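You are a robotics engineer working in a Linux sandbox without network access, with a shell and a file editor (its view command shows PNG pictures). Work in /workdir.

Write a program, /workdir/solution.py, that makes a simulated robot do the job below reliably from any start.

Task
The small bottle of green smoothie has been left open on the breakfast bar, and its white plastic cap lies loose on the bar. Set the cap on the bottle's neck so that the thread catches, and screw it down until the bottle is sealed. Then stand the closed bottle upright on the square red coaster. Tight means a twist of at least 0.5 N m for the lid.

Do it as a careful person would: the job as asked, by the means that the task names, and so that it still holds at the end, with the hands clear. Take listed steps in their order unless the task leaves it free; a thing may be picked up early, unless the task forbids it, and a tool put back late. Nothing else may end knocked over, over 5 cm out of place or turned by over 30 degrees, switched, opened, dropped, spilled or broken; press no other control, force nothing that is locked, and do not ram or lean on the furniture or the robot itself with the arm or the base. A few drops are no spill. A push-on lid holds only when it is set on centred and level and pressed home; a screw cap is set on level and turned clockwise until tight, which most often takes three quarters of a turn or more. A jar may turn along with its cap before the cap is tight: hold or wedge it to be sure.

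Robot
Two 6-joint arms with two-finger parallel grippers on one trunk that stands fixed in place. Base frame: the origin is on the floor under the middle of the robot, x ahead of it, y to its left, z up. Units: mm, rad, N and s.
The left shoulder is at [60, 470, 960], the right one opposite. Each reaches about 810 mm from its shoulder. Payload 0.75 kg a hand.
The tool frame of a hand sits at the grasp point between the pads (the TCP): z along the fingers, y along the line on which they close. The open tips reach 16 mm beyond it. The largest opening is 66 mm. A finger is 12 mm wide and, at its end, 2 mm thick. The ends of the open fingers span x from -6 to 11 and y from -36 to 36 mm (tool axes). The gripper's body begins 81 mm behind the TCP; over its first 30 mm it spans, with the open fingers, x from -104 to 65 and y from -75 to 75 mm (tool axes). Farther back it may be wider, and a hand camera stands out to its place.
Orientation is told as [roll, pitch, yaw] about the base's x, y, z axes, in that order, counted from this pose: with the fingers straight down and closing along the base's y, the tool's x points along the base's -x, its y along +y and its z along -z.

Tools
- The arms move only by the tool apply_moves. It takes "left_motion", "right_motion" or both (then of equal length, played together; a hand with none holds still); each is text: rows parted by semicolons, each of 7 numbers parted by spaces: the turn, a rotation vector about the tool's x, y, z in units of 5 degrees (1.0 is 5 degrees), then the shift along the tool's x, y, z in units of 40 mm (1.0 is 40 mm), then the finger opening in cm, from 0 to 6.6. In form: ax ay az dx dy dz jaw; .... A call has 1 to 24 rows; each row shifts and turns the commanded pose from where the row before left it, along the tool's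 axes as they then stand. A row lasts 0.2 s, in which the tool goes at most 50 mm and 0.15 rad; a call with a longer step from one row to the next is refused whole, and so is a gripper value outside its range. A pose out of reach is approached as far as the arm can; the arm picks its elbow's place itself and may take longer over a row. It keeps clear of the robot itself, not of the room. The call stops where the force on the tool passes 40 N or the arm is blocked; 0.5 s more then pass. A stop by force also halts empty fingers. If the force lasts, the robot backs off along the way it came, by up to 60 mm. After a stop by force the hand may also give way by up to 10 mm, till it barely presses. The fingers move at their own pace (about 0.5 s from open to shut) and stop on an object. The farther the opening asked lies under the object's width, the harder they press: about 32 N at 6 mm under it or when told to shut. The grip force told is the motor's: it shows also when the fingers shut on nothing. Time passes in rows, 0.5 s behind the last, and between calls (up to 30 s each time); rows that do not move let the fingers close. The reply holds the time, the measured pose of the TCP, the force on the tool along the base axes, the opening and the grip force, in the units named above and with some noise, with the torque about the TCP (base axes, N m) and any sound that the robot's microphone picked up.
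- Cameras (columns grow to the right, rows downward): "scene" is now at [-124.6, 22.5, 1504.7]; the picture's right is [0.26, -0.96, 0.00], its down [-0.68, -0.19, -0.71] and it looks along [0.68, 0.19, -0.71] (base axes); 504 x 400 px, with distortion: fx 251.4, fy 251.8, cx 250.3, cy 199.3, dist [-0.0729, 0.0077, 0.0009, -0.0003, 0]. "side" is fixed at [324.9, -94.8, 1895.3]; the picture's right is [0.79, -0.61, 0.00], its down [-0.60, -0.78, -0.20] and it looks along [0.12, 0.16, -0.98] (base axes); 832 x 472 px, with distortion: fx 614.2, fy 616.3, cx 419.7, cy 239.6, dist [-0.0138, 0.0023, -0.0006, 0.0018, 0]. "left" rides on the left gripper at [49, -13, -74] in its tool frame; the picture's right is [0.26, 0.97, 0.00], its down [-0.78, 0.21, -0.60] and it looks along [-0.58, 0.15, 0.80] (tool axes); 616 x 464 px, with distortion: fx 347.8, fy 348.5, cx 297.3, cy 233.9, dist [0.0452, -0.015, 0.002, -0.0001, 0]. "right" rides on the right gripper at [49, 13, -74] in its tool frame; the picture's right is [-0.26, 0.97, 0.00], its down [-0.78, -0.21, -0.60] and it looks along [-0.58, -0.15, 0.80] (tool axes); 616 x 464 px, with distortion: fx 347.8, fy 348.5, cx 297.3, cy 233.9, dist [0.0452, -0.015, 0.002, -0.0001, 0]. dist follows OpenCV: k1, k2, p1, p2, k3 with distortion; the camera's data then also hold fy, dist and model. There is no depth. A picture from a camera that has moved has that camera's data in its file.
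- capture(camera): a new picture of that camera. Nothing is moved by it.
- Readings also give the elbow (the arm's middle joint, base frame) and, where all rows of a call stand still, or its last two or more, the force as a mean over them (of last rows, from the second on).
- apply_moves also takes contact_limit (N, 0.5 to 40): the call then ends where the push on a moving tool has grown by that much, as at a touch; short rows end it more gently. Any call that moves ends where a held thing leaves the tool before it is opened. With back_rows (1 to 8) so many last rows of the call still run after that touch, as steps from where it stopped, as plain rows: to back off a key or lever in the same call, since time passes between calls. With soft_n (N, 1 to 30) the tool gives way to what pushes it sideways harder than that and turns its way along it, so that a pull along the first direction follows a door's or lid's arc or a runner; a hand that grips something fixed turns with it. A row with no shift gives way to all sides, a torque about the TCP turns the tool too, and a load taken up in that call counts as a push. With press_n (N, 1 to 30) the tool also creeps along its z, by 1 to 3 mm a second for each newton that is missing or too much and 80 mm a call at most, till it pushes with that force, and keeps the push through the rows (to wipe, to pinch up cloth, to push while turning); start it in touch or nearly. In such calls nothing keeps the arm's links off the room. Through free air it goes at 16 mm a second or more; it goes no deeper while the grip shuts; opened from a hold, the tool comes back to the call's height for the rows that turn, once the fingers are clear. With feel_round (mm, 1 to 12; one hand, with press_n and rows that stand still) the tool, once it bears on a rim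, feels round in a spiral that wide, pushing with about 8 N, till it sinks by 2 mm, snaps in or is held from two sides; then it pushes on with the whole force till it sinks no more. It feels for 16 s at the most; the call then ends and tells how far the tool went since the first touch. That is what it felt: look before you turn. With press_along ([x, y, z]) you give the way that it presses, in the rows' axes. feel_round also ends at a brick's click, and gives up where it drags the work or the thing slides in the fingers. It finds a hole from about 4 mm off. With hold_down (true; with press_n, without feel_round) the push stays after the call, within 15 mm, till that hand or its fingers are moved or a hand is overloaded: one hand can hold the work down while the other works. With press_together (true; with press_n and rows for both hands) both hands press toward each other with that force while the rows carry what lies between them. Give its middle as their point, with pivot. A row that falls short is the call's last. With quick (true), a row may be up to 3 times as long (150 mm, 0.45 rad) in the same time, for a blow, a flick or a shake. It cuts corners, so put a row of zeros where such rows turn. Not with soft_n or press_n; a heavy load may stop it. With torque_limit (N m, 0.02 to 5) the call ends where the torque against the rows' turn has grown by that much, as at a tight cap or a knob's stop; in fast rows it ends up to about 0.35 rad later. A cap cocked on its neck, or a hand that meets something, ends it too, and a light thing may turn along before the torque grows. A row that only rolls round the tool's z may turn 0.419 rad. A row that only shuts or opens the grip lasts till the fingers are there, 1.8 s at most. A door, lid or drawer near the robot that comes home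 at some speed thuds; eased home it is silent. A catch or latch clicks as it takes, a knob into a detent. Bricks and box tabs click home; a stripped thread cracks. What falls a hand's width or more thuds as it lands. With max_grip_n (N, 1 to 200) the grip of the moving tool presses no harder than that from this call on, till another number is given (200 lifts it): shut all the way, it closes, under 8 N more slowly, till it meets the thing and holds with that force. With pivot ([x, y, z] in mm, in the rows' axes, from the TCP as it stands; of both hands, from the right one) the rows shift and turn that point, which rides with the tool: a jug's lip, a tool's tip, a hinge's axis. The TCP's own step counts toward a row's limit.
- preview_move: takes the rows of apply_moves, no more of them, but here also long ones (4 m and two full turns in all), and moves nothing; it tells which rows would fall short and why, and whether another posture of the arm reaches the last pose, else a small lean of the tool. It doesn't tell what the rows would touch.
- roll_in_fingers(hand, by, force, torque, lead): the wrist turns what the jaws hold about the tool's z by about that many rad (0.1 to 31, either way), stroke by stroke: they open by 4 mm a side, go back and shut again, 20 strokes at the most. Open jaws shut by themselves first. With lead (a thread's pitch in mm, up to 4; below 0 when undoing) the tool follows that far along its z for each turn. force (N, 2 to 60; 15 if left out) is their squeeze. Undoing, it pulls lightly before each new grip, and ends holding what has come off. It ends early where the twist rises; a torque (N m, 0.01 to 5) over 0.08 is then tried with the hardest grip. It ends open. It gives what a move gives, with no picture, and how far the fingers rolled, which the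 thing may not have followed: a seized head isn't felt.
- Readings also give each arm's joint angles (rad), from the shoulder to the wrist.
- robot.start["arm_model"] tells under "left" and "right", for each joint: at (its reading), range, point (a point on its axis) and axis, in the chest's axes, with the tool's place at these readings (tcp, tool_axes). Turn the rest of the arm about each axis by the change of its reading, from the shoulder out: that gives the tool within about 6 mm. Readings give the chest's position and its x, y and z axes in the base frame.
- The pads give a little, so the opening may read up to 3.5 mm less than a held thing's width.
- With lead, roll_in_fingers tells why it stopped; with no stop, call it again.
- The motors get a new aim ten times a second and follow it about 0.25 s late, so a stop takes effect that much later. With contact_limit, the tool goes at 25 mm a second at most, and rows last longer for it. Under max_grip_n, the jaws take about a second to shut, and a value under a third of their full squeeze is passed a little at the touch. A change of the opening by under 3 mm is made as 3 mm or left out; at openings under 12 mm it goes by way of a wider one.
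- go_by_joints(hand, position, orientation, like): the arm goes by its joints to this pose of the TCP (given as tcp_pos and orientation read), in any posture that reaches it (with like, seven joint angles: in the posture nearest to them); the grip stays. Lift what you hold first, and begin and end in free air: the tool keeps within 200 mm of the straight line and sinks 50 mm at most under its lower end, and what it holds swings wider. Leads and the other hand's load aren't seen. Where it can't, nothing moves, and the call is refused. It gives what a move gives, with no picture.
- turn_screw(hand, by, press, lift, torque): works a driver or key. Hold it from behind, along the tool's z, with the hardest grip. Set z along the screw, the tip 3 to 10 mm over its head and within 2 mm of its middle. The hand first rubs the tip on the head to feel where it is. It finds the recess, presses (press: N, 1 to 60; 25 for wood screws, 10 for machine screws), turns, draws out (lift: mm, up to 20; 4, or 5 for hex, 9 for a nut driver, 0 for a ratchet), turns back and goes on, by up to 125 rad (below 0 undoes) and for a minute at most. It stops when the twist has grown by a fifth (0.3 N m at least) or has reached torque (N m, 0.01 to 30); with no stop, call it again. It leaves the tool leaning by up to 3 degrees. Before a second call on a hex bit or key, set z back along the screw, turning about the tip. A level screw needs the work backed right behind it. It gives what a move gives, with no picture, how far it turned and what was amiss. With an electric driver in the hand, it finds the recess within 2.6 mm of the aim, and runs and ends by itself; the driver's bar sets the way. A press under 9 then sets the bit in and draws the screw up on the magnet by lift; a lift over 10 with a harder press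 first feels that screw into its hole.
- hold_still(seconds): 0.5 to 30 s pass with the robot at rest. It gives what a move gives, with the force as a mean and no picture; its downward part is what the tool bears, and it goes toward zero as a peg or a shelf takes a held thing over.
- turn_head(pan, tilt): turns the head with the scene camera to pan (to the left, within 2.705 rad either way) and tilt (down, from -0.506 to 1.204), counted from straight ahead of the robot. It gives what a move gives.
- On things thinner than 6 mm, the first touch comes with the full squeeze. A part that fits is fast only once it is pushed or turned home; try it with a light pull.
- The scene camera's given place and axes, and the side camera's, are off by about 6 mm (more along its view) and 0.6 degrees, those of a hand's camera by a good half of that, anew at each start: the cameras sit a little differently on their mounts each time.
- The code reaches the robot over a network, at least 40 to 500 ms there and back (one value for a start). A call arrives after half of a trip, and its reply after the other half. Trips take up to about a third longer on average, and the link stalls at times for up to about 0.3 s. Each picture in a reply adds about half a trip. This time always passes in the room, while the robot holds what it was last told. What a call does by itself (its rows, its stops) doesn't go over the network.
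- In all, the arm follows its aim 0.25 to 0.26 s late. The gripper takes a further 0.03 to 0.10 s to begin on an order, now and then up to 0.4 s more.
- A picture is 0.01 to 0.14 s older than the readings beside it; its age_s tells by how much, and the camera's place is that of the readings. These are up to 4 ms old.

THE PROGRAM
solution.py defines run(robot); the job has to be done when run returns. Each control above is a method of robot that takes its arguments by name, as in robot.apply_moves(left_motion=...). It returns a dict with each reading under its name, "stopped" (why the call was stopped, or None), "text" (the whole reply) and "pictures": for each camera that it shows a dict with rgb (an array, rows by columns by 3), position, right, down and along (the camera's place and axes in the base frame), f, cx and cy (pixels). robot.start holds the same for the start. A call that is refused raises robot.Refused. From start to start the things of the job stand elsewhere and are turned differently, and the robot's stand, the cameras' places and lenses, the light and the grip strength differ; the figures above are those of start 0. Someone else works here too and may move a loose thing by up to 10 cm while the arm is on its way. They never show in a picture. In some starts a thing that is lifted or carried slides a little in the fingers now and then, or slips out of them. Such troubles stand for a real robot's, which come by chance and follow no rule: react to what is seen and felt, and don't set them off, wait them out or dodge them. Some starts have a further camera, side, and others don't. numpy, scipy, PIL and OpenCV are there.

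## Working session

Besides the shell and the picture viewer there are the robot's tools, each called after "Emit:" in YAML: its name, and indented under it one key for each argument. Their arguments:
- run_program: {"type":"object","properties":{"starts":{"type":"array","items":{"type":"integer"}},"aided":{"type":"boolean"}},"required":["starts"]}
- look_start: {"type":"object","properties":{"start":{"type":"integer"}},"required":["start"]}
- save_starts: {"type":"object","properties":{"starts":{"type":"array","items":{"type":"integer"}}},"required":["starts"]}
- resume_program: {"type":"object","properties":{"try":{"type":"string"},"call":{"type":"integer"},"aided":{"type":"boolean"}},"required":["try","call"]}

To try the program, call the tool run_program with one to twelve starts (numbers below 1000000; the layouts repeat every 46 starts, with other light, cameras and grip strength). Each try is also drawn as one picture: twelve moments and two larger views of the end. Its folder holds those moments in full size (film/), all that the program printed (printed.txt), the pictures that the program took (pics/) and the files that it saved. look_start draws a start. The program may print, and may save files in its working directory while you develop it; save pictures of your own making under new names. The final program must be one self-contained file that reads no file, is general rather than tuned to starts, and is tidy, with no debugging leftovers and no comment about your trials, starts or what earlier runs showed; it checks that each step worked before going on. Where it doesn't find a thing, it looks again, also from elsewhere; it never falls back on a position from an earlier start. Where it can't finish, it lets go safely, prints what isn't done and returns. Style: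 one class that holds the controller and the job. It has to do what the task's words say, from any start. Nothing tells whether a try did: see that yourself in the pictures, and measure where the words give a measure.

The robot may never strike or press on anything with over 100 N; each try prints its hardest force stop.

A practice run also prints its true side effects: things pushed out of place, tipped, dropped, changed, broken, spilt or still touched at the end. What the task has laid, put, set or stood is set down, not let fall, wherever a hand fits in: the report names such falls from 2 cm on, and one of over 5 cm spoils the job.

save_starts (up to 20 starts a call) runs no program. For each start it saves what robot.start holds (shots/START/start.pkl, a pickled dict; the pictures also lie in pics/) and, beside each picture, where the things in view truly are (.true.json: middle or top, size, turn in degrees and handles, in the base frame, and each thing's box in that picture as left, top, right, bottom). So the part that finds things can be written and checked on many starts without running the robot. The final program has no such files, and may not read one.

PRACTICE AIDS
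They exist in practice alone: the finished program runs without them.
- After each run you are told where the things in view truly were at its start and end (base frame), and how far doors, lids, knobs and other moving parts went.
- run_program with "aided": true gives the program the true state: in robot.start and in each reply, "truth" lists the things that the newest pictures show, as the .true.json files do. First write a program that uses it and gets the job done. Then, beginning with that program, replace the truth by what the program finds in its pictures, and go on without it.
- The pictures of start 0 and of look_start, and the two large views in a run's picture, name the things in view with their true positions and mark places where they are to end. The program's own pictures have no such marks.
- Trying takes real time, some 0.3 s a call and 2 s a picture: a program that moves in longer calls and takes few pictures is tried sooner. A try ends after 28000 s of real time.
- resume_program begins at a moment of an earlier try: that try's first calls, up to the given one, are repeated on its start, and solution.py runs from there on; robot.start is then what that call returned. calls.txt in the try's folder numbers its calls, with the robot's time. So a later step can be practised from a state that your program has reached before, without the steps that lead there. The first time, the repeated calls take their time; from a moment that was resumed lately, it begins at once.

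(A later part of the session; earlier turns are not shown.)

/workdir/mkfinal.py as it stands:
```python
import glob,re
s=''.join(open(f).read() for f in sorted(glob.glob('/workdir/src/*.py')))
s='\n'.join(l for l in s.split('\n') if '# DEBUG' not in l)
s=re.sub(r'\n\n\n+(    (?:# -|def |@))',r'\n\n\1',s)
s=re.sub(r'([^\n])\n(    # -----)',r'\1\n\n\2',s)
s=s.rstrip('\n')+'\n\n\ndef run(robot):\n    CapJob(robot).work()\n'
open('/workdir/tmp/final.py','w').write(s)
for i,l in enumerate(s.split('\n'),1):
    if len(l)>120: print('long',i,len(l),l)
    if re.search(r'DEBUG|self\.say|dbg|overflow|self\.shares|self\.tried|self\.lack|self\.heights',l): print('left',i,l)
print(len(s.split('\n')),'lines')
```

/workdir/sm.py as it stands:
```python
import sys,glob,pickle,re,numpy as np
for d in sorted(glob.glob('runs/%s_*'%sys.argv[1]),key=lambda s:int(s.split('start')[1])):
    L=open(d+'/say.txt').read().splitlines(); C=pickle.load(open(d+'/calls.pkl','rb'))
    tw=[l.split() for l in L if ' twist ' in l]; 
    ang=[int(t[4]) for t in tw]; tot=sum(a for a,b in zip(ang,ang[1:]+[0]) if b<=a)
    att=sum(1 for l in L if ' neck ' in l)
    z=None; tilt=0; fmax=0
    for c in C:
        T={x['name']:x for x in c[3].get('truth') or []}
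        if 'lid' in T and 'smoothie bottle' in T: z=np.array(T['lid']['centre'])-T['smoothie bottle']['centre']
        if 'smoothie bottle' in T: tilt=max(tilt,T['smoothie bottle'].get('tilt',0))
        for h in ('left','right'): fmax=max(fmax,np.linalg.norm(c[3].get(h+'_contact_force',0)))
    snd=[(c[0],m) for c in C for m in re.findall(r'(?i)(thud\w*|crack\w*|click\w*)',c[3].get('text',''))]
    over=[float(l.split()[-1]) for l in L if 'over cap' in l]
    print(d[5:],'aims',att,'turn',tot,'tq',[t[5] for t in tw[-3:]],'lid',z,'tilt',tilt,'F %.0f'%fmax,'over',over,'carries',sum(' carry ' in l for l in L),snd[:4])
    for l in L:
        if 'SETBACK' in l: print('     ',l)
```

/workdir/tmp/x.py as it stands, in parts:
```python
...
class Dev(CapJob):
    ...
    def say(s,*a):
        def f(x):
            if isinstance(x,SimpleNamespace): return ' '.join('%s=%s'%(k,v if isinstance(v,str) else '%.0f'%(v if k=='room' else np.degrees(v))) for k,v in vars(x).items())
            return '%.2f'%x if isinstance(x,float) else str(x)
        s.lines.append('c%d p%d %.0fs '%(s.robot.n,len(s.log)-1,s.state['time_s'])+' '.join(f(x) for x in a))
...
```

Emit:
run_program:
  starts: [39,51,53,47,140,141,144,146,149,153,158,164]
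  aided: true

```text
start 39: the program ran to its end; ended at 599 s after 402 calls; force stops 0; side effects: none; picture: runs/028_start39/film.png
truly, at the start (base frame, mm): smoothie bottle middle [405.0, -132.0, 989.0], turned -128.0 degrees; coaster middle [631.0, -81.0, 918.0], turned -62.0 degrees; print button middle [455.0, -227.0, 951.0], slid to -0.0 (shut 0.0, open 2.0); spray bottle trigger middle [402.0, -432.0, 1140.0], turned to -0.0 degrees (shut 0.0, open 20.0); date labeler middle [490.0, -253.0, 940.0], turned -180.0 degrees; lid middle [430.0, 60.0, 922.0], turned -180.0 degrees; spray bottle middle [370.0, -450.0, 1050.0], turned -150.0 degrees; disposer button middle [510.0, -390.0, 928.0], slid to -0.0 (shut 0.0, open 5.0)
truly, at the end (base frame, mm): smoothie bottle middle [630.0, -80.0, 995.0], turned -136.0 degrees; coaster middle [631.0, -81.0, 918.0], turned -62.0 degrees; spray bottle trigger middle [402.0, -432.0, 1140.0], turned to -0.0 degrees (shut 0.0, open 20.0); spray bottle middle [370.0, -450.0, 1050.0], turned -150.0 degrees; dish brush middle [430.0, -700.0, 935.0], turned -100.0 degrees; disposer button middle [510.0, -390.0, 928.0], slid to -0.0 (shut 0.0, open 5.0); date labeler middle [490.0, -253.0, 940.0], turned -180.0 degrees; print button middle [455.0, -227.0, 951.0], slid to -0.0 (shut 0.0, open 2.0)
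truly, parts that move: print button slides from 0 (shut) to 2 (open) mm: -0 at the start, -0 to -0 on the way, -0 at the end; spray bottle trigger turns from 0 (shut) to 20 (open) degrees: -0 at the start, -0 to -0 on the way, -0 at the end; disposer button slides from 0 (shut) to 5 (open) mm: -0 at the start, -0 to -0 on the way, -0 at the end; filter faucet lever turns from 0 (shut) to 50 (open) degrees: -0 at the start, -0 to -0 on the way, -0 at the end; kitchen scale tare button slides from 0 (shut) to 2 (open) mm: -0 at the start, -0 to -0 on the way, -0 at the end
Setback: the bottle slides in the fingers.
Done: the cap took 292 degrees and 0.81 N m, and the bottle stands 2 mm from the coaster's middle.
t 598

start 51: the program ran to its end; ended at 461 s after 295 calls; force stops 0; side effects: none; picture: runs/028_start51/film.png
truly, at the start (base frame, mm): smoothie bottle middle [467.0, 99.0, 989.0], turned -20.0 degrees; coaster middle [611.0, 199.0, 918.0], turned -152.0 degrees; spray bottle trigger middle [452.0, -282.0, 1140.0], turned to -0.0 degrees (shut 0.0, open 20.0); spray bottle middle [420.0, -300.0, 1050.0], turned -150.0 degrees; dish brush middle [480.0, -550.0, 935.0], turned -100.0 degrees; lid middle [480.0, 210.0, 922.0], turned -180.0 degrees; disposer button middle [560.0, -240.0, 928.0], slid to -0.0 (shut 0.0, open 5.0)
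truly, at the end (base frame, mm): smoothie bottle middle [605.0, 196.0, 995.0], turned -21.0 degrees; coaster middle [611.0, 199.0, 918.0], turned -153.0 degrees; dish brush middle [480.0, -550.0, 935.0], turned -100.0 degrees; spray bottle middle [420.0, -300.0, 1050.0], turned -150.0 degrees; spray bottle trigger middle [452.0, -282.0, 1140.0], turned to -0.0 degrees (shut 0.0, open 20.0)
truly, parts that move: spray bottle trigger turns from 0 (shut) to 20 (open) degrees: -0 at the start, -0 to -0 on the way, -0 at the end; disposer button slides from 0 (shut) to 5 (open) mm: -0 at the start, -0 to -0 on the way, -0 at the end; print button slides from 0 (shut) to 2 (open) mm: -0 at the start, -0 to -0 on the way, -0 at the end; filter faucet lever turns from 0 (shut) to 50 (open) degrees: -0 at the start, -0 to -0 on the way, -0 at the end; kitchen scale tare button slides from 0 (shut) to 2 (open) mm: -0 at the start, -0 to -0 on the way, -0 at the end
Done: the cap took 263 degrees and 0.83 N m, and the bottle stands 6 mm from the coaster's middle.
t 461

start 53: the program ran to its end; ended at 558 s after 328 calls; force stops 0; side effects: none; picture: runs/028_start53/film.png
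truly, at the start (base frame, mm): smoothie bottle middle [384.0, 19.0, 989.0], turned -114.0 degrees; coaster middle [602.0, -3.0, 918.0], turned 111.0 degrees; spray bottle trigger middle [402.0, -332.0, 1140.0], turned to -0.0 degrees (shut 0.0, open 20.0); spray bottle middle [370.0, -350.0, 1050.0], turned -150.0 degrees; lid middle [430.0, 160.0, 922.0], turned -180.0 degrees; dish brush middle [430.0, -600.0, 935.0], turned -100.0 degrees; disposer button middle [510.0, -290.0, 928.0], slid to -0.0 (shut 0.0, open 5.0); print button middle [455.0, -127.0, 951.0], slid to -0.0 (shut 0.0, open 2.0); date labeler middle [490.0, -153.0, 940.0], turned -180.0 degrees; filter faucet lever middle [645.0, -290.0, 955.0], turned to -0.0 degrees (shut 0.0, open 50.0)
truly, at the end (base frame, mm): smoothie bottle middle [602.0, 1.0, 995.0], turned -124.0 degrees; coaster middle [602.0, -3.0, 918.0], turned 111.0 degrees; spray bottle trigger middle [402.0, -332.0, 1140.0], turned to -0.0 degrees (shut 0.0, open 20.0); spray bottle middle [370.0, -350.0, 1050.0], turned -150.0 degrees; dish brush middle [430.0, -600.0, 935.0], turned -100.0 degrees; disposer button middle [510.0, -290.0, 928.0], slid to -0.0 (shut 0.0, open 5.0)
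truly, parts that move: spray bottle trigger turns from 0 (shut) to 20 (open) degrees: -0 at the start, -0 to -0 on the way, -0 at the end; disposer button slides from 0 (shut) to 5 (open) mm: -0 at the start, -0 to -0 on the way, -0 at the end; print button slides from 0 (shut) to 2 (open) mm: -0 at the start, -0 to -0 on the way, -0 at the end; filter faucet lever turns from 0 (shut) to 50 (open) degrees: -0 at the start, -0 to -0 on the way, -0 at the end; kitchen scale tare button slides from 0 (shut) to 2 (open) mm: -0 at the start, -0 to -0 on the way, -0 at the end
Done: the cap took 292 degrees and 0.86 N m, and the bottle stands 1 mm from the coaster's middle.
t 558

start 47: the program ran to its end; ended at 698 s after 447 calls; force stops 0; side effects: none; picture: runs/028_start47/film.png
truly, at the start (base frame, mm): smoothie bottle middle [533.0, 102.0, 989.0], turned 106.0 degrees; coaster middle [564.0, 6.0, 918.0], turned 88.0 degrees; spray bottle trigger middle [402.0, -332.0, 1140.0], turned to -0.0 degrees (shut 0.0, open 20.0); spray bottle middle [370.0, -350.0, 1050.0], turned -150.0 degrees; dish brush middle [430.0, -600.0, 935.0], turned -100.0 degrees; lid middle [430.0, 160.0, 922.0], turned -180.0 degrees; disposer button middle [510.0, -290.0, 928.0], slid to -0.0 (shut 0.0, open 5.0); print button middle [455.0, -127.0, 951.0], slid to -0.0 (shut 0.0, open 2.0); date labeler middle [490.0, -153.0, 940.0], turned -180.0 degrees; filter faucet lever middle [645.0, -290.0, 955.0], turned to -0.0 degrees (shut 0.0, open 50.0)
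truly, at the end (base frame, mm): smoothie bottle middle [562.0, 8.0, 995.0], turned 93.0 degrees; coaster middle [564.0, 6.0, 918.0], turned 88.0 degrees; spray bottle trigger middle [402.0, -332.0, 1140.0], turned to -0.0 degrees (shut 0.0, open 20.0); spray bottle middle [370.0, -350.0, 1050.0], turned -150.0 degrees; dish brush middle [430.0, -600.0, 935.0], turned -100.0 degrees; disposer button middle [510.0, -290.0, 928.0], slid to -0.0 (shut 0.0, open 5.0)
truly, parts that move: spray bottle trigger turns from 0 (shut) to 20 (open) degrees: -0 at the start, -0 to -0 on the way, -0 at the end; disposer button slides from 0 (shut) to 5 (open) mm: -0 at the start, -0 to -0 on the way, -0 at the end; print button slides from 0 (shut) to 2 (open) mm: -0 at the start, -0 to -0 on the way, -0 at the end; filter faucet lever turns from 0 (shut) to 50 (open) degrees: -0 at the start, -0 to -0 on the way, -0 at the end; kitchen scale tare button slides from 0 (shut) to 2 (open) mm: -0 at the start, -0 to -0 on the way, -0 at the end
Setback: the bottle slides in the fingers.
Setback: the bottle slides in the fingers.
Setback: the bottle slides in the fingers.
Done: the cap took 280 degrees and 0.76 N m, and the bottle stands 1 mm from the coaster's middle.
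t 698

start 140: the program ran to its end; ended at 458 s after 318 calls; force stops 0; side effects: none; picture: runs/028_start140/film.png
truly, at the start (base frame, mm): smoothie bottle middle [529.0, -86.0, 989.0], turned -158.0 degrees; coaster middle [596.0, 26.0, 918.0], turned -116.0 degrees; print button middle [455.0, -227.0, 951.0], slid to -0.0 (shut 0.0, open 2.0); spray bottle trigger middle [402.0, -432.0, 1140.0], turned to -0.0 degrees (shut 0.0, open 20.0); lid middle [430.0, 60.0, 922.0], turned 180.0 degrees; date labeler middle [490.0, -253.0, 940.0], turned 180.0 degrees; spray bottle middle [370.0, -450.0, 1050.0], turned -150.0 degrees; disposer button middle [510.0, -390.0, 928.0], slid to -0.0 (shut 0.0, open 5.0)
truly, at the end (base frame, mm): smoothie bottle middle [598.0, 26.0, 995.0], turned -158.0 degrees; coaster middle [596.0, 26.0, 918.0], turned -116.0 degrees; spray bottle trigger middle [402.0, -432.0, 1140.0], turned to -0.0 degrees (shut 0.0, open 20.0); spray bottle middle [370.0, -450.0, 1050.0], turned -150.0 degrees; dish brush middle [430.0, -700.0, 935.0], turned -100.0 degrees; disposer button middle [510.0, -390.0, 928.0], slid to -0.0 (shut 0.0, open 5.0); date labeler middle [490.0, -253.0, 940.0], turned 180.0 degrees; print button middle [455.0, -227.0, 951.0], slid to -0.0 (shut 0.0, open 2.0)
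truly, parts that move: print button slides from 0 (shut) to 2 (open) mm: -0 at the start, -0 to -0 on the way, -0 at the end; spray bottle trigger turns from 0 (shut) to 20 (open) degrees: -0 at the start, -0 to -0 on the way, -0 at the end; disposer button slides from 0 (shut) to 5 (open) mm: -0 at the start, -0 to -0 on the way, -0 at the end; filter faucet lever turns from 0 (shut) to 50 (open) degrees: -0 at the start, -0 to -0 on the way, -0 at the end; kitchen scale tare button slides from 0 (shut) to 2 (open) mm: -0 at the start, -0 to -0 on the way, -0 at the end
Done: the cap took 270 degrees and 0.81 N m, and the bottle stands 1 mm from the coaster's middle.
t 458

start 141: the program ran to its end; ended at 596 s after 325 calls; force stops 0; side effects: none; picture: runs/028_start141/film.png
truly, at the start (base frame, mm): smoothie bottle middle [555.0, -140.0, 989.0], turned 25.0 degrees; coaster middle [666.0, -84.0, 918.0], turned 147.0 degrees; print button middle [455.0, -327.0, 951.0], slid to -0.0 (shut 0.0, open 2.0); lid middle [430.0, -40.0, 922.0], turned -180.0 degrees; spray bottle trigger middle [402.0, -532.0, 1140.0], turned to -0.0 degrees (shut 0.0, open 20.0); date labeler middle [490.0, -353.0, 940.0], turned -180.0 degrees; spray bottle middle [370.0, -550.0, 1050.0], turned -150.0 degrees; disposer button middle [510.0, -490.0, 928.0], slid to -0.0 (shut 0.0, open 5.0)
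truly, at the end (base frame, mm): smoothie bottle middle [665.0, -84.0, 995.0], turned 18.0 degrees; coaster middle [666.0, -85.0, 918.0], turned 147.0 degrees; spray bottle trigger middle [402.0, -532.0, 1140.0], turned to -0.0 degrees (shut 0.0, open 20.0); spray bottle middle [370.0, -550.0, 1050.0], turned -150.0 degrees; disposer button middle [510.0, -490.0, 928.0], slid to -0.0 (shut 0.0, open 5.0); print button middle [455.0, -327.0, 951.0], slid to -0.0 (shut 0.0, open 2.0); date labeler middle [490.0, -353.0, 940.0], turned -180.0 degrees; dish brush middle [430.0, -800.0, 935.0], turned -100.0 degrees
truly, parts that move: print button slides from 0 (shut) to 2 (open) mm: -0 at the start, -0 to -0 on the way, -0 at the end; spray bottle trigger turns from 0 (shut) to 20 (open) degrees: -0 at the start, -0 to -0 on the way, -0 at the end; disposer button slides from 0 (shut) to 5 (open) mm: -0 at the start, -0 to -0 on the way, -0 at the end; filter faucet lever turns from 0 (shut) to 50 (open) degrees: -0 at the start, -0 to -0 on the way, -0 at the end; kitchen scale tare button slides from 0 (shut) to 2 (open) mm: -0 at the start, -0 to -0 on the way, -0 at the end
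Done: the cap took 306 degrees and 0.82 N m, and the bottle stands 3 mm from the coaster's middle.
t 596

start 144: the program ran to its end; ended at 735 s after 431 calls; force stops 0; side effects: none; picture: runs/028_start144/film.png
truly, at the start (base frame, mm): smoothie bottle middle [520.0, -80.0, 989.0], turned 54.0 degrees; coaster middle [691.0, -72.0, 918.0], turned 174.0 degrees; print button middle [555.0, -227.0, 951.0], slid to -0.0 (shut 0.0, open 2.0); spray bottle trigger middle [502.0, -432.0, 1140.0], turned to -0.0 degrees (shut 0.0, open 20.0); lid middle [530.0, 60.0, 922.0], turned 180.0 degrees; spray bottle middle [470.0, -450.0, 1050.0], turned -150.0 degrees; date labeler middle [590.0, -253.0, 940.0], turned 180.0 degrees
truly, at the end (base frame, mm): smoothie bottle middle [693.0, -74.0, 995.0], turned 44.0 degrees; coaster middle [691.0, -73.0, 918.0], turned 174.0 degrees; spray bottle trigger middle [502.0, -432.0, 1140.0], turned to -0.0 degrees (shut 0.0, open 20.0); spray bottle middle [470.0, -450.0, 1050.0], turned -150.0 degrees; dish brush middle [530.0, -700.0, 935.0], turned -100.0 degrees
truly, parts that move: print button slides from 0 (shut) to 2 (open) mm: -0 at the start, -0 to -0 on the way, -0 at the end; spray bottle trigger turns from 0 (shut) to 20 (open) degrees: -0 at the start, -0 to -0 on the way, -0 at the end; disposer button slides from 0 (shut) to 5 (open) mm: -0 at the start, -0 to -0 on the way, -0 at the end; kitchen scale tare button slides from 0 (shut) to 2 (open) mm: -0 at the start, -0 to -0 on the way, -0 at the end; filter faucet lever turns from 0 (shut) to 50 (open) degrees: -0 at the start, -0 to -0 on the way, -0 at the end
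Done: the cap took 292 degrees and 0.94 N m, and the bottle stands 1 mm from the coaster's middle.
t 735

start 146: the program ran to its end; ended at 449 s after 297 calls; force stops 0; side effects: none; picture: runs/028_start146/film.png
truly, at the start (base frame, mm): smoothie bottle middle [475.0, -224.0, 989.0], turned 43.0 degrees; coaster middle [683.0, -151.0, 918.0], turned 20.0 degrees; spray bottle trigger middle [402.0, -532.0, 1140.0], turned to -0.0 degrees (shut 0.0, open 20.0); print button middle [455.0, -327.0, 951.0], slid to -0.0 (shut 0.0, open 2.0); date labeler middle [490.0, -353.0, 940.0], turned 180.0 degrees; spray bottle middle [370.0, -550.0, 1050.0], turned -150.0 degrees; disposer button middle [510.0, -490.0, 928.0], slid to -0.0 (shut 0.0, open 5.0); lid middle [430.0, -40.0, 922.0], turned 180.0 degrees
truly, at the end (base frame, mm): smoothie bottle middle [682.0, -148.0, 995.0], turned 37.0 degrees; coaster middle [683.0, -151.0, 918.0], turned 20.0 degrees; spray bottle trigger middle [402.0, -532.0, 1140.0], turned to -0.0 degrees (shut 0.0, open 20.0); spray bottle middle [370.0, -550.0, 1050.0], turned -150.0 degrees; disposer button middle [510.0, -490.0, 928.0], slid to -0.0 (shut 0.0, open 5.0); print button middle [455.0, -327.0, 951.0], slid to -0.0 (shut 0.0, open 2.0); date labeler middle [490.0, -353.0, 940.0], turned 180.0 degrees; dish brush middle [430.0, -800.0, 935.0], turned -100.0 degrees
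truly, parts that move: spray bottle trigger turns from 0 (shut) to 20 (open) degrees: -0 at the start, -0 to -0 on the way, -0 at the end; print button slides from 0 (shut) to 2 (open) mm: -0 at the start, -0 to -0 on the way, -0 at the end; disposer button slides from 0 (shut) to 5 (open) mm: -0 at the start, -0 to -0 on the way, -0 at the end; filter faucet lever turns from 0 (shut) to 50 (open) degrees: -0 at the start, -0 to -0 on the way, -0 at the end; kitchen scale tare button slides from 0 (shut) to 2 (open) mm: -0 at the start, -0 to -0 on the way, -0 at the end
Setback: the bottle slides in the fingers.
Done: the cap took 266 degrees and 0.76 N m, and the bottle stands 3 mm from the coaster's middle.
t 449

start 149: the program ran to its end; ended at 623 s after 354 calls; force stops 0; side effects: none; picture: runs/028_start149/film.png
truly, at the start (base frame, mm): smoothie bottle middle [397.0, 20.0, 989.0], turned -93.0 degrees; coaster middle [549.0, 58.0, 918.0], turned -84.0 degrees; spray bottle trigger middle [402.0, -282.0, 1140.0], turned to -0.0 degrees (shut 0.0, open 20.0); spray bottle middle [370.0, -300.0, 1050.0], turned -150.0 degrees; dish brush middle [430.0, -550.0, 935.0], turned -100.0 degrees; lid middle [430.0, 210.0, 922.0], turned -180.0 degrees; disposer button middle [510.0, -240.0, 928.0], slid to -0.0 (shut 0.0, open 5.0); print button middle [455.0, -77.0, 951.0], slid to -0.0 (shut 0.0, open 2.0)
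truly, at the end (base frame, mm): smoothie bottle middle [548.0, 56.0, 995.0], turned -98.0 degrees; coaster middle [549.0, 58.0, 918.0], turned -84.0 degrees; dish brush middle [430.0, -550.0, 935.0], turned -100.0 degrees; spray bottle trigger middle [402.0, -282.0, 1140.0], turned to -0.0 degrees (shut 0.0, open 20.0); spray bottle middle [370.0, -300.0, 1050.0], turned -150.0 degrees
truly, parts that move: spray bottle trigger turns from 0 (shut) to 20 (open) degrees: -0 at the start, -0 to -0 on the way, -0 at the end; disposer button slides from 0 (shut) to 5 (open) mm: -0 at the start, -0 to -0 on the way, -0 at the end; print button slides from 0 (shut) to 2 (open) mm: -0 at the start, -0 to -0 on the way, -0 at the end; kitchen scale tare button slides from 0 (shut) to 2 (open) mm: -0 at the start, -0 to -0 on the way, -0 at the end; filter faucet lever turns from 0 (shut) to 50 (open) degrees: -0 at the start, -0 to -0 on the way, -0 at the end
Setback: the bottle slides in the fingers.
Done: the cap took 289 degrees and 0.84 N m, and the bottle stands 4 mm from the coaster's middle.
t 623

start 153: the program ran to its end; ended at 521 s after 346 calls; force stops 0; side effects: none; picture: runs/028_start153/film.png
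truly, at the start (base frame, mm): smoothie bottle middle [445.0, -35.0, 989.0], turned -86.0 degrees; coaster middle [618.0, 50.0, 918.0], turned -133.0 degrees; spray bottle trigger middle [402.0, -332.0, 1140.0], turned to -0.0 degrees (shut 0.0, open 20.0); lid middle [430.0, 160.0, 922.0], turned 180.0 degrees; print button middle [455.0, -127.0, 951.0], slid to -0.0 (shut 0.0, open 2.0); spray bottle middle [370.0, -350.0, 1050.0], turned -150.0 degrees; date labeler middle [490.0, -153.0, 940.0], turned 180.0 degrees; disposer button middle [510.0, -290.0, 928.0], slid to -0.0 (shut 0.0, open 5.0)
truly, at the end (base frame, mm): smoothie bottle middle [619.0, 51.0, 995.0], turned -103.0 degrees; coaster middle [618.0, 50.0, 918.0], turned -133.0 degrees; spray bottle trigger middle [402.0, -332.0, 1140.0], turned to -0.0 degrees (shut 0.0, open 20.0); spray bottle middle [370.0, -350.0, 1050.0], turned -150.0 degrees; dish brush middle [430.0, -600.0, 935.0], turned -100.0 degrees; disposer button middle [510.0, -290.0, 928.0], slid to -0.0 (shut 0.0, open 5.0)
truly, parts that move: spray bottle trigger turns from 0 (shut) to 20 (open) degrees: -0 at the start, -0 to -0 on the way, -0 at the end; print button slides from 0 (shut) to 2 (open) mm: -0 at the start, -0 to -0 on the way, -0 at the end; disposer button slides from 0 (shut) to 5 (open) mm: -0 at the start, -0 to -0 on the way, -0 at the end; filter faucet lever turns from 0 (shut) to 50 (open) degrees: -0 at the start, -0 to -0 on the way, -0 at the end; kitchen scale tare button slides from 0 (shut) to 2 (open) mm: -0 at the start, -0 to -0 on the way, -0 at the end
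Setback: the bottle slides in the fingers.
Done: the cap took 277 degrees and 0.88 N m, and the bottle stands 4 mm from the coaster's middle.
t 521

start 158: the program ran to its end; ended at 573 s after 336 calls; force stops 0; side effects: none; picture: runs/028_start158/film.png
truly, at the start (base frame, mm): smoothie bottle middle [411.0, -59.0, 989.0], turned -11.0 degrees; coaster middle [578.0, 31.0, 918.0], turned 107.0 degrees; lid middle [430.0, 60.0, 922.0], turned 180.0 degrees; print button middle [455.0, -227.0, 951.0], slid to -0.0 (shut 0.0, open 2.0); spray bottle trigger middle [402.0, -432.0, 1140.0], turned to -0.0 degrees (shut 0.0, open 20.0); date labeler middle [490.0, -253.0, 940.0], turned 180.0 degrees; spray bottle middle [370.0, -450.0, 1050.0], turned -150.0 degrees; disposer button middle [510.0, -390.0, 928.0], slid to -0.0 (shut 0.0, open 5.0)
truly, at the end (base frame, mm): smoothie bottle middle [578.0, 32.0, 995.0], turned -20.0 degrees; coaster middle [578.0, 31.0, 918.0], turned 107.0 degrees; spray bottle trigger middle [402.0, -432.0, 1140.0], turned to -0.0 degrees (shut 0.0, open 20.0); spray bottle middle [370.0, -450.0, 1050.0], turned -150.0 degrees; dish brush middle [430.0, -700.0, 935.0], turned -100.0 degrees; disposer button middle [510.0, -390.0, 928.0], slid to -0.0 (shut 0.0, open 5.0); date labeler middle [490.0, -253.0, 940.0], turned 180.0 degrees; print button middle [455.0, -227.0, 951.0], slid to -0.0 (shut 0.0, open 2.0)
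truly, parts that move: print button slides from 0 (shut) to 2 (open) mm: -0 at the start, -0 to -0 on the way, -0 at the end; spray bottle trigger turns from 0 (shut) to 20 (open) degrees: -0 at the start, -0 to -0 on the way, -0 at the end; disposer button slides from 0 (shut) to 5 (open) mm: -0 at the start, -0 to -0 on the way, -0 at the end; filter faucet lever turns from 0 (shut) to 50 (open) degrees: -0 at the start, -0 to -0 on the way, -0 at the end; kitchen scale tare button slides from 0 (shut) to 2 (open) mm: -0 at the start, -0 to -0 on the way, -0 at the end
Done: the cap took 289 degrees and 0.77 N m, and the bottle stands 2 mm from the coaster's middle.
t 573

start 164: the program ran to its end; ended at 471 s after 310 calls; force stops 0; side effects: none; picture: runs/028_start164/film.png
truly, at the start (base frame, mm): smoothie bottle middle [477.0, -129.0, 989.0], turned 165.0 degrees; coaster middle [635.0, -114.0, 918.0], turned 159.0 degrees; print button middle [455.0, -327.0, 951.0], slid to -0.0 (shut 0.0, open 2.0); lid middle [430.0, -40.0, 922.0], turned 180.0 degrees; date labeler middle [490.0, -353.0, 940.0], turned 180.0 degrees; spray bottle trigger middle [402.0, -532.0, 1140.0], turned to -0.0 degrees (shut 0.0, open 20.0); spray bottle middle [370.0, -550.0, 1050.0], turned -150.0 degrees; disposer button middle [510.0, -490.0, 928.0], slid to -0.0 (shut 0.0, open 5.0)
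truly, at the end (base frame, mm): smoothie bottle middle [634.0, -115.0, 995.0], turned 157.0 degrees; coaster middle [635.0, -114.0, 918.0], turned 159.0 degrees; spray bottle trigger middle [402.0, -532.0, 1140.0], turned to -0.0 degrees (shut 0.0, open 20.0); spray bottle middle [370.0, -550.0, 1050.0], turned -150.0 degrees; disposer button middle [510.0, -490.0, 928.0], slid to -0.0 (shut 0.0, open 5.0); print button middle [455.0, -327.0, 951.0], slid to -0.0 (shut 0.0, open 2.0); date labeler middle [490.0, -353.0, 940.0], turned 180.0 degrees; dish brush middle [430.0, -800.0, 935.0], turned -100.0 degrees
truly, parts that move: print button slides from 0 (shut) to 2 (open) mm: -0 at the start, -0 to -0 on the way, -0 at the end; spray bottle trigger turns from 0 (shut) to 20 (open) degrees: -0 at the start, -0 to -0 on the way, -0 at the end; disposer button slides from 0 (shut) to 5 (open) mm: -0 at the start, -0 to -0 on the way, -0 at the end; kitchen scale tare button slides from 0 (shut) to 2 (open) mm: -0 at the start, -0 to -0 on the way, -0 at the end; filter faucet lever turns from 0 (shut) to 50 (open) degrees: -0 at the start, -0 to -0 on the way, -0 at the end
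Done: the cap took 270 degrees and 0.77 N m, and the bottle stands 2 mm from the coaster's middle.
t 471
```

```bash
cd /workdir; python3 sm.py 028 | grep -v SETBACK | cut -c1-160; grep "NOT SEEN" runs/028_*/say.txt | cut -c6-90; grep -h "close look" runs/028_*/say.txt | awk '{printf "%s %s; ",$6,$7}'; echo; grep -h " over cap " runs/028_*/say.txt | wc -l; cat > t56.py <<'EOF'
import glob,pickle,numpy as np
drops=[]
for d in sorted(glob.glob('runs/02[578]_*')):
    L=open(d+'/say.txt').read().splitlines()
    for i,l in enumerate(L):
        if 'slides in the fingers' in l:
            s=[x for x in L[:i] if ' slide ' in x][-1].split(); drops.append((float(s[4]),float(s[5])))
print(sorted(drops))
EOF
python3 t56.py
```

```text
028_start39 aims 3 turn 293 tq ['0.59', '0.75', '0.81'] lid [ 0.  0. 70.] tilt 6 F 32 over [1.83, 1.71, 1.81, 1.81, 1.97] carries 3 []
028_start47 aims 2 turn 281 tq ['0.66', '0.68', '0.76'] lid [ 0.  0. 70.] tilt 3 F 27 over [2.06, 2.08, 1.76, 1.85] carries 5 []
028_start51 aims 2 turn 264 tq ['0.63', '0.73', '0.83'] lid [ 0.  0. 70.] tilt 1 F 27 over [1.6, 1.71, 1.44, 1.71] carries 2 []
028_start53 aims 3 turn 293 tq ['0.60', '0.75', '0.86'] lid [ 0.  0. 70.] tilt 1 F 25 over [2.55, 1.97, 1.78, 1.81, 1.76] carries 2 []
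028_start140 aims 2 turn 271 tq ['0.74', '0.74', '0.81'] lid [ 0.  0. 70.] tilt 2 F 26 over [2.43, 2.04, 1.94, 1.92] carries 2 []
028_start141 aims 2 turn 307 tq ['0.53', '0.68', '0.82'] lid [ 0.  0. 70.] tilt 1 F 27 over [2.34, 1.67, 1.67, 1.78, 1.81] carries 2 []
028_start144 aims 2 turn 293 tq ['0.58', '0.60', '0.94'] lid [ 0.  0. 70.] tilt 2 F 31 over [2.27, 1.67, 2.01, 2.08, 2.29, 2.45] carries 3 []
028_start146 aims 2 turn 267 tq ['0.63', '0.58', '0.76'] lid [ 0.  0. 70.] tilt 3 F 27 over [2.62, 1.6, 1.69, 1.81] carries 2 []
028_start149 aims 2 turn 290 tq ['0.48', '0.61', '0.84'] lid [-1.  0. 70.] tilt 2 F 25 over [2.71, 1.76, 1.6, 1.74, 1.64] carries 3 []
028_start153 aims 2 turn 278 tq ['0.49', '0.61', '0.88'] lid [ 0.  0. 70.] tilt 2 F 29 over [2.62, 2.08, 2.01, 2.01] carries 3 []
028_start158 aims 2 turn 290 tq ['0.26', '0.47', '0.77'] lid [ 0.  0. 70.] tilt 2 F 25 over [2.73, 1.9, 1.85, 1.88, 1.9] carries 2 []
028_start164 aims 2 turn 271 tq ['0.50', '0.42', '0.77'] lid [ 0.  0. 70.] tilt 1 F 26 over [2.34, 1.94, 2.31, 2.22] carries 2 []
028_start146/say.txt:c27 p11 46s note scene bottle NOT SEEN  
028_start146/say.txt:c74 p25 118s note scene bottle NOT SEEN  
028_start153/say.txt:c29 p12 64s note left bottle NOT SEEN  
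True 1.45; True 3.40; True 0.56; True 2.51; True 3.78; True 4.16; True 2.28; True 1.69; True 2.23; True 0.78; True 6.42; True 1.05; 
55
[(0.0, 0.32), (7.5, 0.38), (8.0, 0.24), (9.0, 0.84), (9.5, 0.64), (13.0, 0.22), (13.0, 0.8), (14.5, 0.75), (17.0, 0.4), (17.0, 0.61), (18.0, 0.41), (18.5, 0.56), (18.5, 0.73), (18.5, 0.75), (19.0, 0.4), (19.0, 0.69), (19.5, 0.7), (19.5, 0.84), (20.0, 0.53), (21.5, 0.62), (22.0, 0.61), (23.0, 0.64), (24.0, 0.54), (24.0, 0.68)]
```

```bash
cd /workdir && cp -r src tmp/src_028 && python3 mkfinal.py && cp tmp/final.py solution.py && python3 -c "exec(open('solution.py').read(),{})" && diff tmp/final_026.py solution.py; grep -n "open(\|pickle\|imwrite\|truth\|DEBUG" solution.py; grep -n "#" solution.py | grep -v -- "-----" | cut -c1-140
```

```text
1419 lines
62a63
> PUSH = 2.0
199a201
> CAP_SCREWED_DOWN = CAP_ON_NECK._replace(outline=CAP_ON_NECK.outline - 2.5 * UP)
205c207,208
< LOOKS = {"cap": [CAP], "open bottle": [JUICE, RING], "capped bottle": [JUICE, CAP_ON_NECK], "coaster": [COASTER]}
---
> LOOKS = {"cap": [CAP], "coaster": [COASTER], "open bottle": [JUICE, RING],
>          "capped bottle": [JUICE, CAP_ON_NECK], "sealed bottle": [JUICE, CAP_SCREWED_DOWN]}
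384,385c387,388
<     def roll(self, hand, angle):
<         """Turns a hand about its fingers, clockwise as seen from the wrist."""
---
>     def roll(self, hand, angle, sink=0.0):
>         """Turns a hand about its fingers, clockwise as seen from the wrist, and lets it sink meanwhile."""
387c390
<         self.play(hand, [(place, axes @ turn(angle * UP))])
---
>         self.play(hand, [(place - sink * UP, axes @ turn(angle * UP))])
701c704
<             looks = ["capped bottle", "open bottle"][:1 if self.sealed else 2][::1 if trusted else -1]
---
>             looks = ["sealed bottle"] if self.sealed else ["capped bottle", "open bottle"][::1 if trusted else -1]
711c714
<                     self.capped = look == "capped bottle" or bool(trusted and white)
---
>                     self.capped = look != "open bottle" or bool(trusted and white)
1284c1287
<         """One clockwise stroke on the cap, eased off at its end. Tells whether the cap is tight.
---
>         """One clockwise stroke on the cap, under a light push and eased off at its end. Tells whether it is tight.
1290a1294,1295
>         place, axes = self.tool(hand)
>         self.move(hand, [(place - PUSH * UP, axes)], yielding=True)
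1295c1300,1301
<             self.roll(hand, step)
---
>             # The arm may creep up as it turns, which would lift the cap off the thread.
>             self.roll(hand, step, np.clip(self.tool(hand)[0][2] - place[2], 0.0, 1.0))
30:# How far each joint trails its command, how far it hangs below it, and by how much that may vary.
35:# Balls that cover a finger and the rest of a hand, as (x, y, z, radius) in the tool's axes.
41:# Sizes of the things; the seat is the height of the cap's rim when it sits loose on the neck.
51:# How the bottle is held from the side, and where the fingers pinch the cap (tool axes).
61:# Screwing: the torques (N m) are as read, with the wrist's friction, and the wrist's give is in rad per N m.
67:# How often the job is taken up, the first time and after setbacks.
70:# The map of the bar: its cells and the height up to which things may stand on it.
190:# What shows of each thing: parts with a colour and an outline, of which some share has to lie within
191:# some mm of a rim at which the colour drops. Seen from above, the colour fills a band between two radii
192:# (evenly, by a weight) and is gone at a third, with at least some contrast.
355:        # More than that isn't sag: an arm that can't follow its command moves the command itself.
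588:            # The neck breaks up its upper rim, and its lower rim isn't convex from below.
701:        # From afar, a loose cap behind the neck looks much like one on it.
769:            # The rim of the top's slab looks like more of the top from outside.
1105:            # From the side, only the direction to the bottle is seen well.
1300:            # The arm may creep up as it turns, which would lift the cap off the thread.
```

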